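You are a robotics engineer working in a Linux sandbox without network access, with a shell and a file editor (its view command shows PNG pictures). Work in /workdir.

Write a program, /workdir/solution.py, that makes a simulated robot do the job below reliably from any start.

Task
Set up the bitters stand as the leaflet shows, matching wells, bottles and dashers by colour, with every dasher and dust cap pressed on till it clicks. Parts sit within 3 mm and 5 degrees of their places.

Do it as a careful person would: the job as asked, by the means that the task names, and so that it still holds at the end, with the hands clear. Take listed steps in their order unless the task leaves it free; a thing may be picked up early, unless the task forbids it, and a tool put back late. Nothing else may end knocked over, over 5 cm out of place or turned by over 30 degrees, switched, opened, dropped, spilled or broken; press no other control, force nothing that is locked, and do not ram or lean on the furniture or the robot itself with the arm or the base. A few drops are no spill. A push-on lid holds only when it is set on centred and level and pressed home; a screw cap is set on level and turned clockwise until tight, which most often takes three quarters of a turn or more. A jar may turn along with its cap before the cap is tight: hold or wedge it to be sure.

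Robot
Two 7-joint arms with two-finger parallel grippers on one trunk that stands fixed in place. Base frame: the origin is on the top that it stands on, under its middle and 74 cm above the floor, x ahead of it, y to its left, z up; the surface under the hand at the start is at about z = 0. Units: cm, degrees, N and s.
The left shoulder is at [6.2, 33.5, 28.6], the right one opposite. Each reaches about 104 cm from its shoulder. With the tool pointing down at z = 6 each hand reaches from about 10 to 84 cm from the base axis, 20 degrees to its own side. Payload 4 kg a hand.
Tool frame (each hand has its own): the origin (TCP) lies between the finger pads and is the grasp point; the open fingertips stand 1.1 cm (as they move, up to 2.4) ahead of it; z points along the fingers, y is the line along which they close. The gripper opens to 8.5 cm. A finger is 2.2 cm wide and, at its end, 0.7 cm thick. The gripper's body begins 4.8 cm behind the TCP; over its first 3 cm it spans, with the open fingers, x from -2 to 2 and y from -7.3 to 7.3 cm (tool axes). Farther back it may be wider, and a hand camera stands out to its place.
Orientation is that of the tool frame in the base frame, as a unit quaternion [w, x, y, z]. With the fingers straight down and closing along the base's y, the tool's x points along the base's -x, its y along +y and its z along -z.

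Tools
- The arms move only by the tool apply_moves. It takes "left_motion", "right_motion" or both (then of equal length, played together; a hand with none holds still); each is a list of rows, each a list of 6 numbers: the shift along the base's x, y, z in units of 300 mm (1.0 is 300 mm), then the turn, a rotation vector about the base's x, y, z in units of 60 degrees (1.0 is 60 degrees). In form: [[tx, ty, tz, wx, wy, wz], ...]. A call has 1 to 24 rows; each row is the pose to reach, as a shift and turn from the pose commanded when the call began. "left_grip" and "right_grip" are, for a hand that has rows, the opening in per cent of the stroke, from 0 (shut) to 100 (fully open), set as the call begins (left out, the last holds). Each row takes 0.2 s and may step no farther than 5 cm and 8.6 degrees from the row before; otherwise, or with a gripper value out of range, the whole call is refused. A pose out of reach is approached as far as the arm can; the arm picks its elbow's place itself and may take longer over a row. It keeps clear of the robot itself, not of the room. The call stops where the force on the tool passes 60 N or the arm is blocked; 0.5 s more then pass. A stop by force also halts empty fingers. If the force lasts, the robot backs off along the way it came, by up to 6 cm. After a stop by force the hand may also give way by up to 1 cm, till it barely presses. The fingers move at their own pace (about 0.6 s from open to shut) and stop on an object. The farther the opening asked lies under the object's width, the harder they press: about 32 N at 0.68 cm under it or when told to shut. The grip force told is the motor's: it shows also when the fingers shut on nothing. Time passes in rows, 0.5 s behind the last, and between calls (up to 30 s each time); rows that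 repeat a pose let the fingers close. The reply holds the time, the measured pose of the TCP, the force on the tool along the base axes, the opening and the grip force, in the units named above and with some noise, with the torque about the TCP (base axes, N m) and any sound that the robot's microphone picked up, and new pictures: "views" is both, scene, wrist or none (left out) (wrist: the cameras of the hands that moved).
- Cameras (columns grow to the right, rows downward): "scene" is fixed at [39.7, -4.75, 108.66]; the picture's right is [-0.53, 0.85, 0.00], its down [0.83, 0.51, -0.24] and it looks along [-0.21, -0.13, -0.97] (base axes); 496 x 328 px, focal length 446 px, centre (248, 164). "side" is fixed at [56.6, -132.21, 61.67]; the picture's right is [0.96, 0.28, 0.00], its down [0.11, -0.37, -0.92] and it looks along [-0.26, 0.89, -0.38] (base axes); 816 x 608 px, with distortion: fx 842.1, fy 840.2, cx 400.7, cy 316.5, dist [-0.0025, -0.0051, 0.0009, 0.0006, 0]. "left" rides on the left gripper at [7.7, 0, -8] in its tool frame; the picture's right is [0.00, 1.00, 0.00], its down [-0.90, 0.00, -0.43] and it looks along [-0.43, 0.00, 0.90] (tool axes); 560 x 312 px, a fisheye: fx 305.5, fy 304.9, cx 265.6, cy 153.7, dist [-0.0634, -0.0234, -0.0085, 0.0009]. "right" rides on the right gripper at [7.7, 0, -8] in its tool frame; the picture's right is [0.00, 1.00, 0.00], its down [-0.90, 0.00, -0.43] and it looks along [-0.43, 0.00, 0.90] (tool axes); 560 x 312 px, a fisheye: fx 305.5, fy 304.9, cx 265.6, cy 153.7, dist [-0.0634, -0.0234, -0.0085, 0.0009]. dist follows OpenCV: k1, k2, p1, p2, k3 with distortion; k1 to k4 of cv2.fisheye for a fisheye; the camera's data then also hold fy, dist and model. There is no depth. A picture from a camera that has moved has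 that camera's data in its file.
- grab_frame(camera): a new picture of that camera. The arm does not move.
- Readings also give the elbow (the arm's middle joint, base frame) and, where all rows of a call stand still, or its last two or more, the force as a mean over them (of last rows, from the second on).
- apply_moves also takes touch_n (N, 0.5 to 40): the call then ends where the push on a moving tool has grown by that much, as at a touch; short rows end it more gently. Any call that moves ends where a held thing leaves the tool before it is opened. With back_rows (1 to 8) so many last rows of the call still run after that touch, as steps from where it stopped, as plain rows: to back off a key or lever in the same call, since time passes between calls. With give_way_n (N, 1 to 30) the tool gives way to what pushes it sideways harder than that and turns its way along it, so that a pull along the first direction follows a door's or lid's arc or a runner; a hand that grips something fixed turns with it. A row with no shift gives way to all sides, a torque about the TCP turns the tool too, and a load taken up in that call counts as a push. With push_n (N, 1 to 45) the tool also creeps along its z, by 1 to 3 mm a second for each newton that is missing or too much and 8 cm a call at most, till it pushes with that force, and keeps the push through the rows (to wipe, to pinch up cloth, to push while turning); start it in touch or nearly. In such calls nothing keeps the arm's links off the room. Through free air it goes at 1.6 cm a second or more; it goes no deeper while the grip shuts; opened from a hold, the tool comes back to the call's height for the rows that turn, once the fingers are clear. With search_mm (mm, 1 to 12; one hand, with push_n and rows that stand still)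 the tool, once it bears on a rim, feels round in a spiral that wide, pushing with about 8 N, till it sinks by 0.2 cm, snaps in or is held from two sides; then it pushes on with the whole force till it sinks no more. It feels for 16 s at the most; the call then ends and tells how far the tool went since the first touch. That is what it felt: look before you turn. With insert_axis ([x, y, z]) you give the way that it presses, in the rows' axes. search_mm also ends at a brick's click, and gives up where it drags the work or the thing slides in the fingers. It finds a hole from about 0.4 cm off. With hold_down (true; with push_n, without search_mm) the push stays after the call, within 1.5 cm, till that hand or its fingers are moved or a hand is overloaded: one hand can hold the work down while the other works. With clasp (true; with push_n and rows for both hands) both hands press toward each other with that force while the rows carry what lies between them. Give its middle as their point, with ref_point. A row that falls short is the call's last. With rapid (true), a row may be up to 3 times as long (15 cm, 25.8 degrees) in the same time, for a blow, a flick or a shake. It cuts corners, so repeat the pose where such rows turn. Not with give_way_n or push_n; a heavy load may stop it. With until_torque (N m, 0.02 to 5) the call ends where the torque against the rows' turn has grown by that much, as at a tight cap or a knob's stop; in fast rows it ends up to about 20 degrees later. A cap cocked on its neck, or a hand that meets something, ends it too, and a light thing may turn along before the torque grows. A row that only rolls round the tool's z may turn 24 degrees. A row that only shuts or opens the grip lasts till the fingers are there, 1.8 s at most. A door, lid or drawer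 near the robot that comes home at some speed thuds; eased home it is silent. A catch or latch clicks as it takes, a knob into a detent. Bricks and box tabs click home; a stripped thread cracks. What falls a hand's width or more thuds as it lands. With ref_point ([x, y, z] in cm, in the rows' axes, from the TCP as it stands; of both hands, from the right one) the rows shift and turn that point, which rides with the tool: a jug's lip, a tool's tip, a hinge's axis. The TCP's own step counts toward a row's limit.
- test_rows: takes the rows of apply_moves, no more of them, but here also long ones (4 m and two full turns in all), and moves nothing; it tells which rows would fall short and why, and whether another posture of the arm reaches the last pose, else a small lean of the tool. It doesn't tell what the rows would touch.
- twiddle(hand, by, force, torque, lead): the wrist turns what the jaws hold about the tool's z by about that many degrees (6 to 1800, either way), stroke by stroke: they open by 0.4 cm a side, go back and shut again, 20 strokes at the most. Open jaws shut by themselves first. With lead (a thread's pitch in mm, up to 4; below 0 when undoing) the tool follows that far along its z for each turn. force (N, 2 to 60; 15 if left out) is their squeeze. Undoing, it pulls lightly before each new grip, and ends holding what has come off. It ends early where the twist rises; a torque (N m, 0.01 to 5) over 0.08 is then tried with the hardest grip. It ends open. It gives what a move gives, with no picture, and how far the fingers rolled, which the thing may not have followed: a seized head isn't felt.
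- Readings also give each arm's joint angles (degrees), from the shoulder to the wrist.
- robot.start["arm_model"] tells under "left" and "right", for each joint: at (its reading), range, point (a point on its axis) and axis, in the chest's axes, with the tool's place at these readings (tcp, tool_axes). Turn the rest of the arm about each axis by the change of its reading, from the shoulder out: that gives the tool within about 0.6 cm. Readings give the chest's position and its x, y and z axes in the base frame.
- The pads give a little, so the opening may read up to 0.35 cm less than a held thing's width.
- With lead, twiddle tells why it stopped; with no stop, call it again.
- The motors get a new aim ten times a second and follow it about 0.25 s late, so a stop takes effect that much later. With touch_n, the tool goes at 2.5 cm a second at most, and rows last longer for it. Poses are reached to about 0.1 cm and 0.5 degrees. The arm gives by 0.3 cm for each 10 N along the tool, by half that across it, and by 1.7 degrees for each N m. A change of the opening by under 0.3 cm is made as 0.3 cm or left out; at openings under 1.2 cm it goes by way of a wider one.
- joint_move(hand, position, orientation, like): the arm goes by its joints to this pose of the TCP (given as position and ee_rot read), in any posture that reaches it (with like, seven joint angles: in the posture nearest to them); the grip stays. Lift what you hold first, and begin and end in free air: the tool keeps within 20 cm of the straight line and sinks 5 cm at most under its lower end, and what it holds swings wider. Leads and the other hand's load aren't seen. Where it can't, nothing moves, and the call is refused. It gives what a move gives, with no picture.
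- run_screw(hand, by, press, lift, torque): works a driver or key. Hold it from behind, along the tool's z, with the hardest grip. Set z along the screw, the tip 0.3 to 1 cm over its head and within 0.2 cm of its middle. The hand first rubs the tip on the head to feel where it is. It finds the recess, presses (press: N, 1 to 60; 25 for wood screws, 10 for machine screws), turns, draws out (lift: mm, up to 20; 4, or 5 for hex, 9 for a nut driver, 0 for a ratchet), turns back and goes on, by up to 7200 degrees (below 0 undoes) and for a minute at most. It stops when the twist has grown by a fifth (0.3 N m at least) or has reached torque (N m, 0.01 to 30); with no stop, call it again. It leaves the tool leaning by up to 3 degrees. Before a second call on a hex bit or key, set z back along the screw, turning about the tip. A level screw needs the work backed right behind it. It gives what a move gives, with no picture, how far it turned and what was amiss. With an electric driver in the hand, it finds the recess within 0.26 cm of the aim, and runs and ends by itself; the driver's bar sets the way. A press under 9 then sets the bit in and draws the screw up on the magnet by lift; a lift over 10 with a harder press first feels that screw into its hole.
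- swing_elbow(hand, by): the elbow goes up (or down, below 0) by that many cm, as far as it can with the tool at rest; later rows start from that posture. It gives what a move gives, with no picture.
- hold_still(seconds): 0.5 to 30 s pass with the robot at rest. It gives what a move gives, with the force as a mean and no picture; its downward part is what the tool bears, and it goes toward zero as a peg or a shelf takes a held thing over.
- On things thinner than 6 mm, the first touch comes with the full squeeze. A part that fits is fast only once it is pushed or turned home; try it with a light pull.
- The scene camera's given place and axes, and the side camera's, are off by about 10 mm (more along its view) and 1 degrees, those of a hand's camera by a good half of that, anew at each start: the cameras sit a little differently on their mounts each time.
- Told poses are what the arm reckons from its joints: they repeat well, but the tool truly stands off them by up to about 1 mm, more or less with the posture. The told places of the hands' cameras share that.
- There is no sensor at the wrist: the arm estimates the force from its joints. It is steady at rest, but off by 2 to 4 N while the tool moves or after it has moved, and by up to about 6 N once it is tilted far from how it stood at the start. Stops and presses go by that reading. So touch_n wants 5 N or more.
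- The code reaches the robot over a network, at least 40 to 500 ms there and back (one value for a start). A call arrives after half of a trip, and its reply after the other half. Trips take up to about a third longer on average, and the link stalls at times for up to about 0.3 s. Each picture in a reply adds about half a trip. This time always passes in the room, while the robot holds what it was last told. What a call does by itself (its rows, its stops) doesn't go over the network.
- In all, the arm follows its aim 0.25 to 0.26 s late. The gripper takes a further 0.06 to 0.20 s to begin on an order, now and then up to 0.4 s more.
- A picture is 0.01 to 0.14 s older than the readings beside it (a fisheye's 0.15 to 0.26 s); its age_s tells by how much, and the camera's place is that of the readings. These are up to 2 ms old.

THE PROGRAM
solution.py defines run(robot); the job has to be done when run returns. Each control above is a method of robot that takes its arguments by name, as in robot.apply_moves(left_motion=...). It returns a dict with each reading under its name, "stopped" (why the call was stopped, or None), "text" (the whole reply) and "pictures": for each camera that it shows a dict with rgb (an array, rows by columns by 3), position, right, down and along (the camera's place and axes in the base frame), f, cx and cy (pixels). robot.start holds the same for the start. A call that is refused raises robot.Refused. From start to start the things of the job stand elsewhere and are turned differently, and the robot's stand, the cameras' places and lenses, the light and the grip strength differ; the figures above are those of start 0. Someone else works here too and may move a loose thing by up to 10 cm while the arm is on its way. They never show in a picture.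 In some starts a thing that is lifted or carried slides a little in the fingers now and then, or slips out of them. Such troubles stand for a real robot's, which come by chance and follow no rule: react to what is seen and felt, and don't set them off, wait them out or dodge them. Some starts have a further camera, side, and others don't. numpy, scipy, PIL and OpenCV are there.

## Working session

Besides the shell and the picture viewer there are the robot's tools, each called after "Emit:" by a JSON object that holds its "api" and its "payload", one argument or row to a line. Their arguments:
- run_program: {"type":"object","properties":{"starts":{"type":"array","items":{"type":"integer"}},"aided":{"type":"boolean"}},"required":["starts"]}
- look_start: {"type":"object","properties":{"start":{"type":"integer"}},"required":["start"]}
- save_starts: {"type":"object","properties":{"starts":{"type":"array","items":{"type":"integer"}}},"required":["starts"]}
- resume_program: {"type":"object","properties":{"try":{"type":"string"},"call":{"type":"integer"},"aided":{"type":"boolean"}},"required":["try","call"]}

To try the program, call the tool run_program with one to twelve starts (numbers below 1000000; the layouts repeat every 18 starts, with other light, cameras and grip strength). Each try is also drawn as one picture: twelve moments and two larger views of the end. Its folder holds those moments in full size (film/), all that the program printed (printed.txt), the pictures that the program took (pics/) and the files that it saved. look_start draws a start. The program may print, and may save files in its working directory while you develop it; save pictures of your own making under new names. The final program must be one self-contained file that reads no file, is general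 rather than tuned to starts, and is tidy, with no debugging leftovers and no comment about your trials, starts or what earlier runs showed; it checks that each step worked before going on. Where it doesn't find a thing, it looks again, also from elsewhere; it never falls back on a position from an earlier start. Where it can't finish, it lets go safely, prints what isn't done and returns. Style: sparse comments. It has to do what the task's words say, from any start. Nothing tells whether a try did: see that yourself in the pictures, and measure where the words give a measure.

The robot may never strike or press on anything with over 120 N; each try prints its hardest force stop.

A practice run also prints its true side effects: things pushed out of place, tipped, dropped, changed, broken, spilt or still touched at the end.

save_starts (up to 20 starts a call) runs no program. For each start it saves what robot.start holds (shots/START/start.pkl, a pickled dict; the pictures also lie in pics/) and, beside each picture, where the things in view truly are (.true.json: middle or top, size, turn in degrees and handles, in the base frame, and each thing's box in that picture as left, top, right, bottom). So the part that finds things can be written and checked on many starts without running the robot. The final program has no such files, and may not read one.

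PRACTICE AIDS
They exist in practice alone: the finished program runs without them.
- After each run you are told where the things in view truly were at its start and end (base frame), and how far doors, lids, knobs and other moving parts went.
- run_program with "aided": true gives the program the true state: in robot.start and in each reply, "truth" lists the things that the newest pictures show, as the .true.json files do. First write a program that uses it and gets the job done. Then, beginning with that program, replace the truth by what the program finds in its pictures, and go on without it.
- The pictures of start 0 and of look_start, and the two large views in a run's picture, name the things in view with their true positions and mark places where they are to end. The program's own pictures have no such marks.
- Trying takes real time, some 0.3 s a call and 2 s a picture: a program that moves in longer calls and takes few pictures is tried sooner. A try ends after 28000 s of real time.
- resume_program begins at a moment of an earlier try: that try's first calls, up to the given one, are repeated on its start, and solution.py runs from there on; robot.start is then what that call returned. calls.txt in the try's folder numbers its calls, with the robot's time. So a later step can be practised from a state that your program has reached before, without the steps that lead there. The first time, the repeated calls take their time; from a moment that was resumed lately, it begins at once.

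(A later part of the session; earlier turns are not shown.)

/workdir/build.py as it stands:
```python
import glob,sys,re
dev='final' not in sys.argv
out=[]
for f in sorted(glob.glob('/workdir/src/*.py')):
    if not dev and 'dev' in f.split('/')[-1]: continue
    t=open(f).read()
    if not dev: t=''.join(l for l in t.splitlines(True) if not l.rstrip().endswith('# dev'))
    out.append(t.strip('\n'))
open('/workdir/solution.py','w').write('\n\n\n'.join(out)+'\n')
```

Emit:
{"api": "run_program", "payload": {
  "starts": [7,3,5],
  "aided": true
}}

```text
start 7: the program ran to its end; ended at 908 s after 457 calls; force stops 0; side effects: none; picture: runs/054_start7/film.png
truly, at the start (base frame, cm): bitters stand middle [31.6, -3.4, 2.1], turned -94.0 degrees; red bitters bottle middle [8.6, 9.1, 6.8], turned -8.0 degrees; green bitters bottle middle [31.4, 35.1, 6.8], turned -18.0 degrees; yellow bitters bottle middle [20.6, 30.7, 6.8], turned 70.0 degrees; purple bitters bottle middle [27.2, 19.2, 6.8], turned 111.0 degrees; red dasher middle [22.3, -19.9, 3.6], turned 90.0 degrees; dust cap middle [38.9, -14.1, 1.1], turned -127.0 degrees; green dasher middle [15.9, -8.5, 3.0], turned 96.0 degrees; dust cap middle [28.6, -24.4, 1.1], turned -123.0 degrees; yellow dasher middle [13.8, -28.1, 1.3], turned -97.0 degrees; dust cap middle [51.4, -16.2, 1.1], turned 70.0 degrees; purple dasher middle [13.3, -15.4, 3.0], turned -148.0 degrees; dust cap middle [43.6, -19.3, 1.1], turned 83.0 degrees; leaflet middle [49.7, 15.1, 13.3], turned -91.0 degrees; drying block middle [22.3, -17.0, 1.0], turned -90.0 degrees; nozzle middle [36.3, -48.6, 2.5], turned 172.0 degrees
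truly, at the end (base frame, cm): bitters stand middle [31.6, -3.4, 2.1], turned -94.0 degrees; red bitters bottle middle [8.6, 9.1, 6.8], turned -8.0 degrees; green bitters bottle middle [31.4, 35.1, 6.8], turned -18.0 degrees; yellow bitters bottle middle [20.6, 30.7, 6.8], turned 70.0 degrees; purple bitters bottle middle [27.2, 19.2, 6.8], turned 111.0 degrees; red dasher middle [22.3, -19.9, 3.6], turned 90.0 degrees; dust cap middle [38.9, -14.1, 1.1], turned -127.0 degrees; green dasher middle [19.1, 3.9, 3.0], turned 113.0 degrees; dust cap middle [35.1, -29.1, 1.1], turned -124.0 degrees; yellow dasher middle [13.8, -28.1, 1.3], turned -97.0 degrees; dust cap middle [46.1, -30.0, 0.6], turned 166.0 degrees; purple dasher middle [11.0, -11.0, 3.0], turned 120.0 degrees; dust cap middle [43.6, -19.3, 1.1], turned 83.0 degrees
[177] DROPPED green dasher 12 ([23.3, -6.9, 5.0], [0.0, 0.0, 1.0]) true ([23.3, -6.9, 5.0], 0)
[199]   taken
[258] DROPPED dust cap 12 ([24.2, -25.0, 3.0], [0.0, 0.0, 1.0]) true ([24.3, -25.0, 3.1], 0)
[277]   taken
[332] DROPPED purple dasher 12 ([24.5, -13.8, 4.9], [0.0, 0.0, 1.0]) true ([24.6, -13.8, 5.0], 2)
[355]   taken
[412] DROPPED dust cap 12 ([31.5, -23.0, 0.6], [1.0, -0.2, 0.0]) true ([31.6, -23.1, 0.6], 88)
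[453]   taken
[457] end: home 0, sim 908s real 683s cpu 139s

start 3: the program ran to its end; ended at 711 s after 351 calls; force stops 0; side effects: none; picture: runs/054_start3/film.png
truly, at the start (base frame, cm): bitters stand middle [32.0, -3.2, 2.1], turned -88.0 degrees; red bitters bottle middle [12.8, 13.1, 6.8], turned 125.0 degrees; green bitters bottle middle [26.7, 33.0, 6.8], turned 97.0 degrees; yellow bitters bottle middle [8.5, 24.3, 6.8], turned -171.0 degrees; purple bitters bottle middle [39.3, 19.9, 6.8], turned -46.0 degrees; red dasher middle [29.1, -22.8, 3.0], turned -155.0 degrees; dust cap middle [41.7, -18.9, 1.1], turned 123.0 degrees; green dasher middle [21.3, -9.8, 3.0], turned 75.0 degrees; dust cap middle [39.3, -36.8, 1.1], turned -154.0 degrees; yellow dasher middle [30.4, -34.9, 1.3], turned -91.0 degrees; dust cap middle [51.2, -22.6, 1.1], turned -123.0 degrees; purple dasher middle [16.1, -18.4, 3.0], turned 147.0 degrees; dust cap middle [37.4, -27.3, 1.1], turned -175.0 degrees; leaflet middle [58.5, 3.0, 13.3], turned -95.0 degrees; drying block middle [22.3, -27.0, 1.0], turned -90.0 degrees; nozzle middle [36.3, -58.6, 2.5], turned 172.0 degrees
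truly, at the end (base frame, cm): bitters stand middle [32.0, -3.2, 2.1], turned -88.0 degrees; red bitters bottle middle [12.8, 13.1, 6.8], turned 125.0 degrees; green bitters bottle middle [26.7, 33.0, 6.8], turned 97.0 degrees; yellow bitters bottle middle [8.5, 24.3, 6.8], turned -171.0 degrees; purple bitters bottle middle [39.3, 19.9, 6.8], turned -46.0 degrees; red dasher middle [-0.7, -16.5, 1.4], turned 101.0 degrees; dust cap middle [41.7, -18.9, 1.1], turned 123.0 degrees; green dasher middle [21.3, -9.8, 3.0], turned 75.0 degrees; dust cap middle [44.1, -36.1, 1.1], turned -154.0 degrees; yellow dasher middle [30.4, -34.9, 1.3], turned -91.0 degrees; dust cap middle [51.2, -22.6, 1.1], turned -123.0 degrees; purple dasher middle [18.0, 1.0, 3.0], turned 105.0 degrees; dust cap middle [37.4, -27.3, 1.1], turned -175.0 degrees
[176] DROPPED red dasher 12 ([12.8, -32.4, 1.4], [-0.7, -0.7, 0.0]) true ([12.9, -32.3, 1.4], 90)
[203]   taken
[282] DROPPED purple dasher 12 ([22.8, -32.7, 5.0], [0.0, 0.0, 1.0]) true ([22.7, -32.8, 5.0], 0)
[303]   taken
[316] drop failed 
[351] end: home 0, sim 711s real 585s cpu 152s

start 5: the program ran to its end; ended at 1149 s after 570 calls; force stops 0; side effects: none; picture: runs/054_start5/film.png
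truly, at the start (base frame, cm): bitters stand middle [39.4, 5.3, 2.1], turned -88.0 degrees; red bitters bottle middle [15.6, 29.6, 6.8], turned -131.0 degrees; green bitters bottle middle [32.8, 44.6, 6.8], turned -107.0 degrees; yellow bitters bottle middle [24.2, 38.2, 6.8], turned -70.0 degrees; purple bitters bottle middle [27.2, 16.2, 6.8], turned 5.0 degrees; red dasher middle [12.4, -10.7, 3.0], turned 161.0 degrees; dust cap middle [40.9, -22.3, 1.1], turned 98.0 degrees; green dasher middle [29.2, -7.1, 3.0], turned 142.0 degrees; dust cap middle [30.1, -15.6, 1.1], turned 93.0 degrees; yellow dasher middle [13.4, -21.2, 3.0], turned -20.0 degrees; dust cap middle [35.9, -21.6, 1.1], turned -171.0 degrees; purple dasher middle [30.6, -0.1, 3.0], turned -82.0 degrees; dust cap middle [48.1, -20.5, 1.1], turned 171.0 degrees; leaflet middle [59.3, 8.4, 13.3], turned -85.0 degrees; drying block middle [22.3, -17.0, 1.0], turned -90.0 degrees; nozzle middle [36.3, -48.6, 2.5], turned 172.0 degrees
truly, at the end (base frame, cm): bitters stand middle [39.4, 5.3, 2.1], turned -88.0 degrees; red bitters bottle middle [15.6, 29.6, 6.8], turned -131.0 degrees; green bitters bottle middle [32.8, 44.6, 6.8], turned -107.0 degrees; yellow bitters bottle middle [24.2, 38.2, 6.8], turned -70.0 degrees; purple bitters bottle middle [27.2, 16.2, 6.8], turned 5.0 degrees; red dasher middle [12.4, -10.7, 3.0], turned 161.0 degrees; dust cap middle [2.9, -18.1, 0.6], turned 106.0 degrees; green dasher middle [51.1, -25.9, 3.0], turned 74.0 degrees; dust cap middle [30.1, -15.6, 1.1], turned 93.0 degrees; yellow dasher middle [19.5, 5.5, 1.4], turned -118.0 degrees; dust cap middle [35.9, -21.6, 1.1], turned -171.0 degrees; purple dasher middle [30.6, -0.1, 3.0], turned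 -82.0 degrees; dust cap middle [34.0, -33.0, 0.6], turned -103.0 degrees
[244] DROPPED yellow dasher 12 ([20.9, -7.9, 3.3], [-0.9, 0.3, 0.0]) true ([21.1, -8.1, 2.8], 104)
[268]   taken
[362] DROPPED dust cap 12 ([27.1, -19.6, 0.6], [-1.0, -0.2, 0.0]) true ([27.1, -19.6, 0.7], 90)
[390]   taken
[454] DROPPED green dasher 12 ([21.2, -24.0, 3.3], [0.8, -0.6, 0.0]) true ([21.0, -24.1, 3.3], 90)
[483]   taken
[541] DROPPED dust cap 12 ([22.2, -18.4, 2.6], [-0.3, 0.9, 0.0]) true ([22.2, -18.4, 2.7], 90)
[564]   taken
[570] end: home 0, sim 1148s real 891s cpu 207s
```

```bash
cd /workdir && rm src/95_dev_scenario.py && python3 build.py final && python3 -m py_compile solution.py && wc solution.py && awk 'length>120' solution.py | wc -l; grep -nE "LOG|DEBUG|# dev|pickle|open\(|truth|SPY" solution.py; cp solution.py final_v4.py.bak; rm -rf src_ctx11; cp -r src src_ctx11; diff final_v3.py.bak solution.py
```

```text
 1880 10927 91348 solution.py
0
106c106,107
<         return BLOCK[2] if self.in_block else STAND[2] * (self.balls()[:, 2].min() > STAND[2])
---
>         bottom = (self.balls() @ [0, 0, 1, -1]).min()
>         return BLOCK[2] if self.in_block else max(top for top in (0, BLOCK[2], STAND[2]) if top < max(bottom + 0.9, 1))
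704a706,710
> def gap_to_holes(block, points):
>     holes = placed(block, np.outer(HOLES, [1, 0, 0]))
>     return length((points[..., None, :] - holes)[..., :2]).min(-1)
> 
> 
831,834c837,845
< def find_parts(pictures, kind, colour, balls, stand, leniency=0.0, count=1):
<     """The best matches for a part, clear of the given balls: on the table, else on the stand or a bottle."""
<     found = []
<     for ground in (0.0, STAND[2], DASHER.seat + DASHER.entry)[:2 + (kind is DASHER)]:
---
> def resting_places(pictures, kind, colour, balls, stand, block):
>     """Sets of spots at which a part may be: on the table, the block, the stand and the bottles."""
>     spots = blobs(pictures, kind, colour, 0.0)
>     yield spots[gap_to(balls[balls[:, 2] - balls[:, 3] < 4], spots) > 0]
>     if block is not None and kind is not BOTTLE:
>         spots = blobs(pictures, kind, colour, BLOCK[2])
>         in_hole = (kind is CAP) & (gap_to_holes(block, spots) < 0.6)  # the holes look like caps
>         yield spots[(gap_to(slab(block, BLOCK), spots) < kind.radius / 2) & ~in_hole]
>     for ground in (STAND[2], DASHER.seat + DASHER.entry)[:1 + (kind is DASHER)]:
836,839c847,853
<         if not ground:
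<             spots = spots[gap_to(balls[balls[:, 2] - balls[:, 3] < 4], spots) > 0]
<         elif kind is not BOTTLE:
<             spots = spots[gap_to(slab(stand, STAND), spots) < kind.radius]
---
>         yield spots[(kind is BOTTLE) | (gap_to(slab(stand, STAND), spots) < kind.radius)]
> 
> 
> def find_parts(pictures, kind, colour, balls, stand, block, leniency=0.0, count=1):
>     """The best matches for a part that are clear of the given balls."""
>     found = []
>     for spots in resting_places(pictures, kind, colour, balls, stand, block):
1436c1450
<         room.parts, room.block = list(room.home.values()), None
---
>         room.parts, block, room.block = list(room.home.values()), room.block, None
1446c1460
<                 room.parts += find_parts(pictures, kind, colour, balls, room.stand, leniency)
---
>                 room.parts += find_parts(pictures, kind, colour, balls, room.stand, block, leniency)
1449,1454c1463,1470
<         room.block = find_block(pictures, [part for part in dashers if part.in_block])
<         for part in dashers if room.block is not None else ():
<             off = length((placed(room.block, np.outer(HOLES, [1, 0, 0])) - part.foot)[:, :2]).min()
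<             part.foot[2] = DASHER.rests[int(off < 1.5)]
<             room.veil(pictures, [part])
<             part.foot = fit_part(pictures, part, [0.3, 0.3, 0.01])[0].foot
---
>         found = find_block(pictures, [part for part in dashers if part.in_block])
>         room.block = block = block if found is None else found
>         for part in dashers if found is not None else ():
>             in_hole = gap_to_holes(block, part.foot) < (1.5 if part.foot[2] < 1.5 else 0.4)
>             if in_hole and part.foot[2] < STAND[2] - 1 or part.foot[2] < 1.5:
>                 part.foot[2] = DASHER.rests[int(in_hole)]
>                 room.veil(pictures, [part])
>                 part.foot = fit_part(pictures, part, [0.3, 0.3, 0.01])[0].foot
1456c1472
<         room.parts += find_parts(pictures, CAP, "black", balls, room.stand, leniency, len(room.wanting(CAP)))
---
>         room.parts += find_parts(pictures, CAP, "black", balls, room.stand, block, leniency, len(room.wanting(CAP)))
```

Emit:
{"api": "run_program", "payload": {
  "starts": [246,247,248,249,250,251]
}}

```text
start 246: the program ran to its end; ended at 1222 s after 663 calls; force stops 0; side effects: none; picture: runs/055_start246/film.png
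truly, at the start (base frame, cm): bitters stand middle [36.0, -15.5, 2.1], turned -84.0 degrees; red bitters bottle middle [11.7, 5.8, 6.8], turned -86.0 degrees; green bitters bottle middle [39.8, 22.5, 6.8], turned -61.0 degrees; yellow bitters bottle middle [12.2, 18.0, 6.8], turned 106.0 degrees; purple bitters bottle middle [26.1, 5.0, 6.8], turned 4.0 degrees; red dasher middle [26.3, -32.8, 1.4], turned -92.0 degrees; dust cap middle [32.9, -41.8, 1.1], turned 75.0 degrees; green dasher middle [28.1, -21.2, 1.4], turned -60.0 degrees; dust cap middle [38.8, -39.7, 1.1], turned 58.0 degrees; yellow dasher middle [28.7, -37.6, 3.0], turned 50.0 degrees; dust cap middle [46.2, -44.7, 1.1], turned -178.0 degrees; purple dasher middle [18.6, -29.4, 3.6], turned 86.0 degrees; dust cap middle [27.3, -49.2, 1.1], turned -24.0 degrees; leaflet middle [56.3, -20.4, 13.3], turned -90.0 degrees; nozzle middle [36.3, -68.6, 2.5], turned 172.0 degrees; nozzle rest middle [36.3, -69.5, 0.7], turned -90.0 degrees
truly, at the end (base frame, cm): bitters stand middle [36.0, -15.5, 2.1], turned -84.0 degrees; red bitters bottle middle [34.8, -4.5, 8.0], turned -71.0 degrees; green bitters bottle middle [35.6, -11.8, 8.0], turned -61.0 degrees; yellow bitters bottle middle [36.5, -19.2, 8.0], turned 105.0 degrees; purple bitters bottle middle [37.3, -26.7, 8.0], turned 5.0 degrees; red dasher middle [34.8, -4.5, 16.3], turned -64.0 degrees; dust cap middle [36.5, -19.2, 18.9], turned 90.0 degrees; green dasher middle [35.6, -11.8, 16.3], turned -109.0 degrees; dust cap middle [34.8, -4.5, 18.9], turned 57.0 degrees; yellow dasher middle [36.5, -19.2, 16.3], turned 55.0 degrees; dust cap middle [37.3, -26.7, 18.9], turned -61.0 degrees; purple dasher middle [37.3, -26.7, 16.3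], turned 86.0 degrees; dust cap middle [35.6, -11.8, 18.9], turned -9.0 degrees
Setback: the black dust cap slipped out of the fingers.

start 247: the program ran to its end; ended at 825 s after 533 calls; force stops 0; side effects: none; picture: runs/055_start247/film.png
truly, at the start (base frame, cm): bitters stand middle [41.0, 3.8, 2.1], turned -92.0 degrees; red bitters bottle middle [24.7, 28.2, 6.8], turned -90.0 degrees; green bitters bottle middle [30.2, 38.1, 6.8], turned -137.0 degrees; yellow bitters bottle middle [15.3, 28.1, 6.8], turned 150.0 degrees; purple bitters bottle middle [29.3, 15.7, 6.8], turned -171.0 degrees; red dasher middle [10.6, -10.8, 3.6], turned 92.0 degrees; dust cap middle [32.7, -20.3, 1.1], turned 89.0 degrees; green dasher middle [10.2, 0.7, 3.6], turned 92.0 degrees; dust cap middle [21.7, -17.2, 1.1], turned 126.0 degrees; yellow dasher middle [23.1, -34.7, 3.0], turned 146.0 degrees; dust cap middle [36.7, -21.4, 1.1], turned 55.0 degrees; purple dasher middle [20.5, -9.7, 3.0], turned -82.0 degrees; dust cap middle [39.4, -16.8, 1.1], turned -12.0 degrees; leaflet middle [60.7, 2.9, 13.3], turned -93.0 degrees; nozzle middle [36.3, -48.6, 2.5], turned 172.0 degrees; nozzle rest middle [36.3, -49.5, 0.7], turned -90.0 degrees
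truly, at the end (base frame, cm): bitters stand middle [41.0, 3.8, 2.1], turned -92.0 degrees; red bitters bottle middle [41.4, 14.9, 8.0], turned -88.0 degrees; green bitters bottle middle [41.2, 7.6, 8.0], turned -136.0 degrees; yellow bitters bottle middle [40.8, 0.1, 8.0], turned 150.0 degrees; purple bitters bottle middle [40.5, -7.2, 8.0], turned 164.0 degrees; red dasher middle [41.4, 14.9, 16.3], turned 152.0 degrees; dust cap middle [40.8, 0.1, 18.9], turned 90.0 degrees; green dasher middle [41.2, 7.6, 16.3], turned 92.0 degrees; dust cap middle [40.5, -7.2, 18.9], turned 122.0 degrees; yellow dasher middle [40.8, 0.1, 16.3], turned 71.0 degrees; dust cap middle [41.2, 7.6, 18.9], turned 55.0 degrees; purple dasher middle [40.5, -7.2, 16.3], turned -82.0 degrees; dust cap middle [41.4, 14.9, 18.9], turned -12.0 degrees
Setback: the purple bottle slipped out of the fingers.

start 248: the program ran to its end; ended at 873 s after 505 calls; force stops 0; side effects: none; picture: runs/055_start248/film.png
truly, at the start (base frame, cm): bitters stand middle [32.0, 11.8, 2.1], turned 89.0 degrees; red bitters bottle middle [2.7, 18.4, 6.8], turned 31.0 degrees; green bitters bottle middle [31.9, 39.0, 6.8], turned -139.0 degrees; yellow bitters bottle middle [23.2, 41.7, 6.8], turned -53.0 degrees; purple bitters bottle middle [12.8, 23.0, 6.8], turned 135.0 degrees; red dasher middle [15.1, -15.3, 3.6], turned 84.0 degrees; dust cap middle [35.6, -20.4, 1.1], turned 148.0 degrees; green dasher middle [9.7, 5.4, 3.0], turned 82.0 degrees; dust cap middle [26.4, -12.7, 1.1], turned -126.0 degrees; yellow dasher middle [16.5, -29.4, 1.3], turned 173.0 degrees; dust cap middle [24.4, -3.5, 1.1], turned 68.0 degrees; purple dasher middle [15.7, -9.6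, 3.6], turned 84.0 degrees; dust cap middle [35.9, -11.4, 1.1], turned 168.0 degrees; leaflet middle [49.1, 15.7, 13.3], turned -85.0 degrees; drying block middle [15.4, -12.4, 1.0], turned -96.0 degrees; nozzle middle [31.3, -43.6, 2.5], turned 172.0 degrees
truly, at the end (base frame, cm): bitters stand middle [32.0, 11.8, 2.1], turned 89.0 degrees; red bitters bottle middle [31.9, 0.8, 8.0], turned 32.0 degrees; green bitters bottle middle [32.1, 8.1, 8.0], turned -143.0 degrees; yellow bitters bottle middle [32.1, 15.6, 8.0], turned -38.0 degrees; purple bitters bottle middle [32.2, 23.0, 8.0], turned 140.0 degrees; red dasher middle [31.9, 0.8, 16.3], turned 85.0 degrees; dust cap middle [32.1, 15.6, 18.9], turned 179.0 degrees; green dasher middle [32.1, 8.1, 16.3], turned 81.0 degrees; dust cap middle [32.1, 8.1, 18.9], turned -127.0 degrees; yellow dasher middle [32.1, 15.6, 16.3], turned 42.0 degrees; dust cap middle [32.2, 23.0, 18.9], turned 83.0 degrees; purple dasher middle [32.2, 23.0, 16.3], turned 7.0 degrees; dust cap middle [31.9, 0.8, 18.9], turned 170.0 degrees

start 249: the program ran to its end; ended at 902 s after 454 calls; force stops 0; side effects: none; picture: runs/055_start249/film.png
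truly, at the start (base frame, cm): bitters stand middle [38.2, -5.8, 2.1], turned -71.0 degrees; red bitters bottle middle [13.4, 9.3, 6.8], turned 33.0 degrees; green bitters bottle middle [42.2, 18.3, 6.8], turned -30.0 degrees; yellow bitters bottle middle [7.9, 23.4, 6.8], turned -79.0 degrees; purple bitters bottle middle [34.9, 17.1, 6.8], turned -88.0 degrees; red dasher middle [4.6, -24.6, 3.0], turned -72.0 degrees; dust cap middle [31.8, -27.7, 1.1], turned 90.0 degrees; green dasher middle [16.0, -11.6, 3.0], turned 170.0 degrees; dust cap middle [31.8, -34.5, 1.1], turned -129.0 degrees; yellow dasher middle [17.7, -25.0, 3.0], turned 87.0 degrees; dust cap middle [36.6, -24.8, 1.1], turned 96.0 degrees; purple dasher middle [23.6, -20.4, 3.6], turned 92.0 degrees; dust cap middle [43.3, -36.1, 1.1], turned 9.0 degrees; leaflet middle [61.0, -9.9, 13.3], turned -87.0 degrees; nozzle middle [36.3, -58.6, 2.5], turned 172.0 degrees; drying block middle [23.7, -23.3, 1.0], turned -88.0 degrees
truly, at the end (base frame, cm): bitters stand middle [38.2, -5.9, 2.1], turned -71.0 degrees; red bitters bottle middle [34.4, 4.6, 8.0], turned 18.0 degrees; green bitters bottle middle [37.1, -2.5, 8.0], turned -30.0 degrees; yellow bitters bottle middle [39.5, -9.4, 8.0], turned -169.0 degrees; purple bitters bottle middle [41.9, -16.4, 8.0], turned -85.0 degrees; red dasher middle [34.4, 4.6, 16.3], turned 3.0 degrees; dust cap middle [37.1, -2.5, 18.9], turned 90.0 degrees; green dasher middle [37.1, -2.5, 16.3], turned 169.0 degrees; dust cap middle [39.5, -9.4, 18.9], turned -99.0 degrees; yellow dasher middle [39.5, -9.4, 16.3], turned 57.0 degrees; dust cap middle [34.4, 4.6, 18.9], turned 96.0 degrees; purple dasher middle [41.9, -16.4, 16.3], turned 94.0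 degrees; dust cap middle [41.9, -16.4, 18.9], turned 9.0 degrees

start 250: the program ran to its end; ended at 832 s after 451 calls; force stops 0; side effects: none; picture: runs/055_start250/film.png
truly, at the start (base frame, cm): bitters stand middle [37.1, 2.7, 2.1], turned -74.0 degrees; red bitters bottle middle [10.3, 21.5, 6.8], turned 52.0 degrees; green bitters bottle middle [23.8, 28.1, 6.8], turned -8.0 degrees; yellow bitters bottle middle [29.0, 36.9, 6.8], turned -92.0 degrees; purple bitters bottle middle [17.3, 11.5, 6.8], turned -87.0 degrees; red dasher middle [22.3, -19.9, 3.6], turned 90.0 degrees; dust cap middle [33.0, -16.2, 1.1], turned 141.0 degrees; green dasher middle [25.6, 1.6, 3.0], turned -16.0 degrees; dust cap middle [26.0, -34.0, 1.1], turned -108.0 degrees; yellow dasher middle [13.3, -27.8, 3.0], turned -47.0 degrees; dust cap middle [37.7, -18.7, 1.1], turned -148.0 degrees; purple dasher middle [11.6, -1.8, 3.0], turned 141.0 degrees; dust cap middle [48.3, -28.9, 1.1], turned -163.0 degrees; leaflet middle [59.0, 0.0, 13.3], turned -90.0 degrees; drying block middle [22.3, -17.0, 1.0], turned -90.0 degrees; nozzle middle [36.3, -48.6, 2.5], turned 172.0 degrees
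truly, at the end (base frame, cm): bitters stand middle [37.1, 2.7, 2.1], turned -74.0 degrees; red bitters bottle middle [34.0, 13.5, 8.0], turned 52.0 degrees; green bitters bottle middle [36.1, 6.4, 8.0], turned -9.0 degrees; yellow bitters bottle middle [38.2, -0.8, 8.0], turned -92.0 degrees; purple bitters bottle middle [40.2, -7.9, 8.0], turned -87.0 degrees; red dasher middle [34.0, 13.5, 16.3], turned 91.0 degrees; dust cap middle [34.0, 13.5, 18.9], turned -128.0 degrees; green dasher middle [36.1, 6.4, 16.3], turned -16.0 degrees; dust cap middle [38.2, -0.8, 18.9], turned -108.0 degrees; yellow dasher middle [38.2, -0.8, 16.3], turned -33.0 degrees; dust cap middle [36.1, 6.4, 18.9], turned -149.0 degrees; purple dasher middle [40.2, -7.9, 16.3], turned 142.0 degrees; dust cap middle [40.2, -7.9, 18.9], turned -160.0 degrees

start 251: the program ran to its end; ended at 1132 s after 668 calls; force stops 0; side effects: none; picture: runs/055_start251/film.png
truly, at the start (base frame, cm): bitters stand middle [47.4, 5.0, 2.1], turned 4.0 degrees; red bitters bottle middle [27.6, -24.6, 6.8], turned -80.0 degrees; green bitters bottle middle [11.4, 5.1, 6.8], turned 90.0 degrees; yellow bitters bottle middle [6.2, -15.6, 6.8], turned -166.0 degrees; purple bitters bottle middle [25.4, 9.7, 6.8], turned 126.0 degrees; red dasher middle [74.9, -4.7, 3.0], turned -14.0 degrees; dust cap middle [54.2, -2.6, 1.1], turned -120.0 degrees; green dasher middle [50.5, -2.6, 1.3], turned 2.0 degrees; dust cap middle [76.3, 0.5, 1.1], turned 148.0 degrees; yellow dasher middle [68.5, -9.3, 3.6], turned -173.0 degrees; dust cap middle [70.6, -2.9, 1.1], turned -76.0 degrees; purple dasher middle [56.0, -2.9, 1.3], turned -1.0 degrees; dust cap middle [71.8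, 9.1, 1.1], turned -129.0 degrees; drying block middle [59.9, -10.3, 1.0], turned 7.0 degrees; leaflet middle [46.5, 28.0, 13.3], turned 0.0 degrees
truly, at the end (base frame, cm): bitters stand middle [47.4, 5.0, 2.1], turned 4.0 degrees; red bitters bottle middle [36.3, 4.2, 8.0], turned -80.0 degrees; green bitters bottle middle [43.7, 4.6, 8.0], turned 89.0 degrees; yellow bitters bottle middle [51.2, 5.2, 8.0], turned -165.0 degrees; purple bitters bottle middle [58.5, 5.9, 8.0], turned 126.0 degrees; red dasher middle [36.3, 4.2, 16.3], turned -43.0 degrees; dust cap middle [36.3, 4.2, 18.9], turned -114.0 degrees; green dasher middle [43.7, 4.6, 16.3], turned -18.0 degrees; dust cap middle [58.5, 5.9, 18.9], turned 152.0 degrees; yellow dasher middle [51.2, 5.2, 16.3], turned -174.0 degrees; dust cap middle [43.7, 4.6, 18.9], turned -76.0 degrees; purple dasher middle [58.5, 5.9, 16.3], turned 3.0 degrees; dust cap middle [51.2, 5.2, 18.9], turned -130.0 degrees
Setback: the black dust cap slipped out of the fingers.
```

View /workdir/runs/055_start251/film.png

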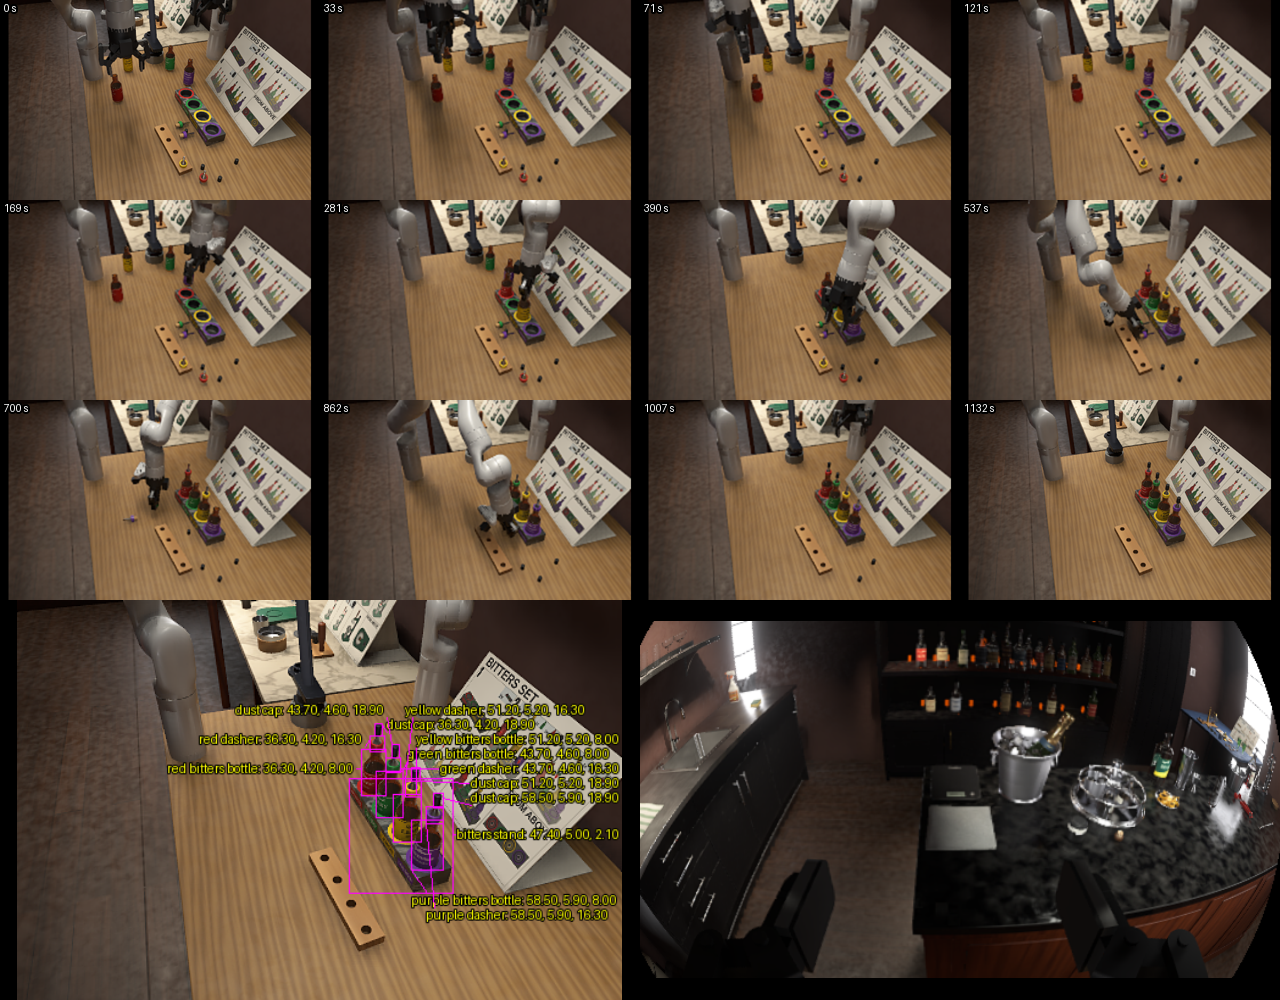

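Emit:
{"api": "run_program", "payload": {
  "starts": [252,253,254,255,256,259]
}}

```text
start 252: the program ran to its end; ended at 650 s after 397 calls; force stops 0; side effects: none; picture: runs/056_start252/film.png
truly, at the start (base frame, cm): bitters stand middle [27.5, -4.1, 2.1], turned -44.0 degrees; red bitters bottle middle [7.2, -8.4, 6.8], turned -96.0 degrees; green bitters bottle middle [11.7, 20.4, 6.8], turned 31.0 degrees; yellow bitters bottle middle [1.3, 13.4, 6.8], turned 135.0 degrees; purple bitters bottle middle [10.0, 0.2, 6.8], turned -137.0 degrees; red dasher middle [32.5, -21.8, 3.0], turned 101.0 degrees; dust cap middle [48.5, -25.8, 1.1], turned 154.0 degrees; green dasher middle [19.8, -18.5, 3.0], turned -2.0 degrees; dust cap middle [45.3, -19.9, 1.1], turned 112.0 degrees; yellow dasher middle [40.1, -47.6, 3.0], turned 103.0 degrees; dust cap middle [44.3, -24.4, 1.1], turned 92.0 degrees; purple dasher middle [32.8, -29.6, 3.6], turned 135.0 degrees; dust cap middle [53.0, -26.5, 1.1], turned 146.0 degrees; leaflet middle [42.4, 8.3, 13.3], turned -42.0 degrees; white button middle [53.6, -51.1, 0.9], turned -45.0 degrees; drying block middle [34.9, -31.6, 1.0], turned -45.0 degrees
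truly, at the end (base frame, cm): bitters stand middle [27.5, -4.1, 2.1], turned -44.0 degrees; red bitters bottle middle [19.6, 3.5, 8.0], turned -96.0 degrees; green bitters bottle middle [28.3, 3.8, 2.3], turned -130.0 degrees; yellow bitters bottle middle [30.2, -6.7, 8.0], turned 135.0 degrees; purple bitters bottle middle [35.4, -11.9, 8.0], turned -135.0 degrees; red dasher middle [32.5, -21.8, 3.0], turned 101.0 degrees; dust cap middle [48.5, -25.8, 1.1], turned 154.0 degrees; green dasher middle [19.8, -18.5, 3.0], turned -2.0 degrees; dust cap middle [45.3, -19.9, 1.1], turned 112.0 degrees; yellow dasher middle [40.1, -47.6, 3.0], turned 103.0 degrees; dust cap middle [44.3, -24.4, 1.1], turned 92.0 degrees; purple dasher middle [32.8, -29.6, 3.6], turned 135.0 degrees; dust cap middle [53.0, -26.5, 1.1], turned 146.0 degrees
Setback: the green bottle slipped out of the fingers.
Setback: no bottle is within reach.
Setback: no bottle is within reach.
Setback: no bottle is within reach.
Setback: no bottle is within reach.
Setback: no bottle is within reach.
Not done: the bottle for the green well.
Not done: the dasher for the red well.
Not done: the dasher for the green well.
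Not done: the dasher for the yellow well.
Not done: the dasher for the purple well.
Not done: the dust cap for the red well.
Not done: the dust cap for the green well.
Not done: the dust cap for the yellow well.
Not done: the dust cap for the purple well.

start 253: the program ran to its end; ended at 739 s after 453 calls; force stops 0; side effects: none; picture: runs/056_start253/film.png
truly, at the start (base frame, cm): bitters stand middle [36.3, 3.6, 2.1], turned -88.0 degrees; red bitters bottle middle [15.3, 9.8, 6.8], turned 122.0 degrees; green bitters bottle middle [26.4, 32.5, 6.8], turned 2.0 degrees; yellow bitters bottle middle [16.5, 18.6, 6.8], turned -1.0 degrees; purple bitters bottle middle [27.5, 23.7, 6.8], turned -34.0 degrees; red dasher middle [26.5, -16.2, 3.0], turned 30.0 degrees; dust cap middle [44.2, -22.0, 1.1], turned 70.0 degrees; green dasher middle [28.4, -9.3, 3.0], turned -94.0 degrees; dust cap middle [28.2, -35.9, 1.1], turned 5.0 degrees; yellow dasher middle [8.1, -20.8, 3.0], turned 32.0 degrees; dust cap middle [49.3, -17.9, 1.1], turned -148.0 degrees; purple dasher middle [17.0, -7.6, 3.6], turned 92.0 degrees; dust cap middle [40.7, -18.6, 1.1], turned 34.0 degrees; leaflet middle [58.2, 14.4, 13.3], turned -83.0 degrees; nozzle middle [36.3, -48.6, 2.5], turned 172.0 degrees; nozzle rest middle [36.3, -49.5, 0.7], turned -90.0 degrees
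truly, at the end (base frame, cm): bitters stand middle [36.3, 3.6, 2.1], turned -88.0 degrees; red bitters bottle middle [35.9, 14.6, 8.0], turned 122.0 degrees; green bitters bottle middle [36.1, 7.4, 8.0], turned 2.0 degrees; yellow bitters bottle middle [36.5, 0.0, 8.0], turned -1.0 degrees; purple bitters bottle middle [36.8, -7.5, 8.0], turned -34.0 degrees; red dasher middle [35.9, 14.6, 16.3], turned 45.0 degrees; dust cap middle [36.5, 0.0, 18.9], turned 70.0 degrees; green dasher middle [36.1, 7.4, 16.3], turned -154.0 degrees; dust cap middle [36.8, -7.5, 18.9], turned 5.0 degrees; yellow dasher middle [36.5, 0.0, 16.3], turned 47.0 degrees; dust cap middle [36.1, 7.4, 18.9], turned -148.0 degrees; purple dasher middle [36.8, -7.5, 16.3], turned 92.0 degrees; dust cap middle [35.9, 14.6, 18.9], turned 33.0 degrees

start 254: the program ran to its end; ended at 812 s after 457 calls; force stops 0; side effects: none; picture: runs/056_start254/film.png
truly, at the start (base frame, cm): bitters stand middle [39.9, -2.1, 2.1], turned 90.0 degrees; red bitters bottle middle [28.3, 5.6, 6.8], turned 19.0 degrees; green bitters bottle middle [36.5, 23.6, 6.8], turned -39.0 degrees; yellow bitters bottle middle [14.8, 20.4, 6.8], turned 63.0 degrees; purple bitters bottle middle [24.5, 15.8, 6.8], turned 35.0 degrees; red dasher middle [8.7, -20.8, 3.0], turned 108.0 degrees; dust cap middle [27.3, -16.0, 1.1], turned 77.0 degrees; green dasher middle [25.3, -7.5, 3.0], turned 15.0 degrees; dust cap middle [42.8, -31.2, 1.1], turned 54.0 degrees; yellow dasher middle [15.6, -32.7, 3.0], turned -167.0 degrees; dust cap middle [41.0, -20.5, 1.1], turned 104.0 degrees; purple dasher middle [16.2, -13.3, 3.0], turned 33.0 degrees; dust cap middle [33.3, -29.2, 1.1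], turned -86.0 degrees; leaflet middle [58.6, -5.5, 13.3], turned -85.0 degrees; drying block middle [22.3, -27.0, 1.0], turned -90.0 degrees; blue button middle [27.6, -54.0, 0.9], turned -90.0 degrees
truly, at the end (base frame, cm): bitters stand middle [39.9, -2.1, 2.1], turned 90.0 degrees; red bitters bottle middle [39.9, -13.3, 8.0], turned 18.0 degrees; green bitters bottle middle [39.9, -5.8, 8.0], turned -40.0 degrees; yellow bitters bottle middle [40.0, 1.6, 8.0], turned 64.0 degrees; purple bitters bottle middle [40.0, 9.0, 8.0], turned 34.0 degrees; red dasher middle [39.9, -13.3, 16.3], turned 107.0 degrees; dust cap middle [39.9, -13.3, 18.9], turned 77.0 degrees; green dasher middle [39.9, -5.8, 16.3], turned 15.0 degrees; dust cap middle [40.0, 1.6, 18.9], turned 68.0 degrees; yellow dasher middle [40.0, 1.6, 16.3], turned -122.0 degrees; dust cap middle [40.0, 9.0, 18.9], turned 104.0 degrees; purple dasher middle [40.0, 9.0, 16.3], turned 34.0 degrees; dust cap middle [39.9, -5.8, 18.9], turned -87.0 degrees

start 255: the program ran to its end; ended at 886 s after 482 calls; force stops 0; side effects: none; picture: runs/056_start255/film.png
truly, at the start (base frame, cm): bitters stand middle [32.0, -3.2, 2.1], turned -88.0 degrees; red bitters bottle middle [12.8, 13.1, 6.8], turned 125.0 degrees; green bitters bottle middle [26.7, 33.0, 6.8], turned 97.0 degrees; yellow bitters bottle middle [8.5, 24.3, 6.8], turned -171.0 degrees; purple bitters bottle middle [39.3, 19.9, 6.8], turned -46.0 degrees; red dasher middle [29.1, -22.8, 3.0], turned -155.0 degrees; dust cap middle [41.7, -18.9, 1.1], turned 123.0 degrees; green dasher middle [21.3, -9.8, 3.0], turned 75.0 degrees; dust cap middle [39.3, -36.8, 1.1], turned -154.0 degrees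; yellow dasher middle [30.4, -34.9, 1.3], turned -91.0 degrees; dust cap middle [51.2, -22.6, 1.1], turned -123.0 degrees; purple dasher middle [16.1, -18.4, 3.0], turned 147.0 degrees; dust cap middle [37.4, -27.3, 1.1], turned -175.0 degrees; leaflet middle [58.5, 3.0, 13.3], turned -95.0 degrees; nozzle middle [36.3, -58.6, 2.5], turned 172.0 degrees; nozzle rest middle [36.3, -59.5, 0.7], turned -90.0 degrees
truly, at the end (base frame, cm): bitters stand middle [32.0, -3.2, 2.1], turned -88.0 degrees; red bitters bottle middle [31.5, 7.9, 8.0], turned 125.0 degrees; green bitters bottle middle [31.9, 0.6, 8.0], turned 98.0 degrees; yellow bitters bottle middle [32.2, -6.9, 8.0], turned -171.0 degrees; purple bitters bottle middle [32.6, -14.3, 8.0], turned -61.0 degrees; red dasher middle [31.5, 7.9, 16.3], turned -140.0 degrees; dust cap middle [31.5, 7.9, 18.9], turned 125.0 degrees; green dasher middle [31.9, 0.6, 16.3], turned 74.0 degrees; dust cap middle [32.2, -6.9, 18.9], turned -154.0 degrees; yellow dasher middle [32.2, -6.9, 16.3], turned 17.0 degrees; dust cap middle [32.6, -14.3, 18.9], turned -132.0 degrees; purple dasher middle [32.6, -14.3, 16.3], turned 146.0 degrees; dust cap middle [31.9, 0.6, 18.9], turned 180.0 degrees

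start 256: the program ran to its end; ended at 838 s after 454 calls; force stops 0; side effects: none; picture: runs/056_start256/film.png
truly, at the start (base frame, cm): bitters stand middle [42.1, 0.7, 2.1], turned 93.0 degrees; red bitters bottle middle [18.2, 7.3, 6.8], turned 58.0 degrees; green bitters bottle middle [23.0, 21.3, 6.8], turned -77.0 degrees; yellow bitters bottle middle [27.4, 41.7, 6.8], turned 47.0 degrees; purple bitters bottle middle [29.9, 13.8, 6.8], turned 83.0 degrees; red dasher middle [16.5, -18.7, 3.0], turned -88.0 degrees; dust cap middle [27.6, -12.9, 1.1], turned -13.0 degrees; green dasher middle [11.0, 6.8, 3.0], turned -71.0 degrees; dust cap middle [44.8, -18.6, 1.1], turned 43.0 degrees; yellow dasher middle [28.3, -28.5, 3.0], turned -99.0 degrees; dust cap middle [32.9, -10.2, 1.1], turned 83.0 degrees; purple dasher middle [27.5, -2.6, 3.0], turned 49.0 degrees; dust cap middle [42.6, -32.9, 1.1], turned -53.0 degrees; leaflet middle [59.1, 3.9, 13.3], turned -92.0 degrees; nozzle middle [36.3, -48.6, 2.5], turned 172.0 degrees; nozzle rest middle [36.3, -49.5, 0.7], turned -90.0 degrees
truly, at the end (base frame, cm): bitters stand middle [42.1, 0.7, 2.1], turned 93.0 degrees; red bitters bottle middle [42.6, -10.4, 8.0], turned 59.0 degrees; green bitters bottle middle [42.3, -3.0, 8.0], turned -78.0 degrees; yellow bitters bottle middle [42.0, 4.4, 8.0], turned 68.0 degrees; purple bitters bottle middle [41.5, 11.7, 8.0], turned 83.0 degrees; red dasher middle [42.6, -10.4, 16.3], turned -88.0 degrees; dust cap middle [42.6, -10.4, 18.9], turned -15.0 degrees; green dasher middle [42.3, -3.0, 16.3], turned -71.0 degrees; dust cap middle [41.5, 11.7, 18.9], turned 41.0 degrees; yellow dasher middle [42.0, 4.4, 16.3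], turned -144.0 degrees; dust cap middle [42.3, -3.0, 18.9], turned 81.0 degrees; purple dasher middle [41.5, 11.7, 16.3], turned 56.0 degrees; dust cap middle [42.0, 4.4, 18.9], turned -38.0 degrees

start 259: the program ran to its end; ended at 958 s after 562 calls; force stops 0; side effects: none; picture: runs/056_start259/film.png
truly, at the start (base frame, cm): bitters stand middle [31.6, -3.4, 2.1], turned -94.0 degrees; red bitters bottle middle [8.6, 9.1, 6.8], turned -8.0 degrees; green bitters bottle middle [31.4, 35.1, 6.8], turned -18.0 degrees; yellow bitters bottle middle [20.6, 30.7, 6.8], turned 70.0 degrees; purple bitters bottle middle [27.2, 19.2, 6.8], turned 111.0 degrees; red dasher middle [22.3, -19.9, 3.6], turned 90.0 degrees; dust cap middle [38.9, -14.1, 1.1], turned -127.0 degrees; green dasher middle [15.9, -8.5, 3.0], turned 96.0 degrees; dust cap middle [28.6, -24.4, 1.1], turned -123.0 degrees; yellow dasher middle [13.8, -28.1, 1.3], turned -97.0 degrees; dust cap middle [51.4, -16.2, 1.1], turned 70.0 degrees; purple dasher middle [13.3, -15.4, 3.0], turned -148.0 degrees; dust cap middle [43.6, -19.3, 1.1], turned 83.0 degrees; leaflet middle [49.7, 15.1, 13.3], turned -91.0 degrees; drying block middle [22.3, -17.0, 1.0], turned -90.0 degrees; nozzle middle [36.3, -48.6, 2.5], turned 172.0 degrees
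truly, at the end (base frame, cm): bitters stand middle [31.6, -3.4, 2.1], turned -94.0 degrees; red bitters bottle middle [32.4, 7.7, 8.0], turned -23.0 degrees; green bitters bottle middle [32.0, 0.3, 8.0], turned -18.0 degrees; yellow bitters bottle middle [31.4, -7.2, 8.0], turned 84.0 degrees; purple bitters bottle middle [30.9, -14.5, 8.0], turned 111.0 degrees; red dasher middle [32.4, 7.7, 16.3], turned 89.0 degrees; dust cap middle [30.9, -14.5, 18.9], turned -97.0 degrees; green dasher middle [32.0, 0.3, 16.3], turned 80.0 degrees; dust cap middle [32.0, 0.3, 18.9], turned -125.0 degrees; yellow dasher middle [31.4, -7.2, 16.3], turned 10.0 degrees; dust cap middle [31.4, -7.2, 18.9], turned 70.0 degrees; purple dasher middle [30.9, -14.5, 16.3], turned -149.0 degrees; dust cap middle [32.4, 7.7, 18.9], turned 82.0 degrees
Setback: the yellow dasher is not between the fingers.
```

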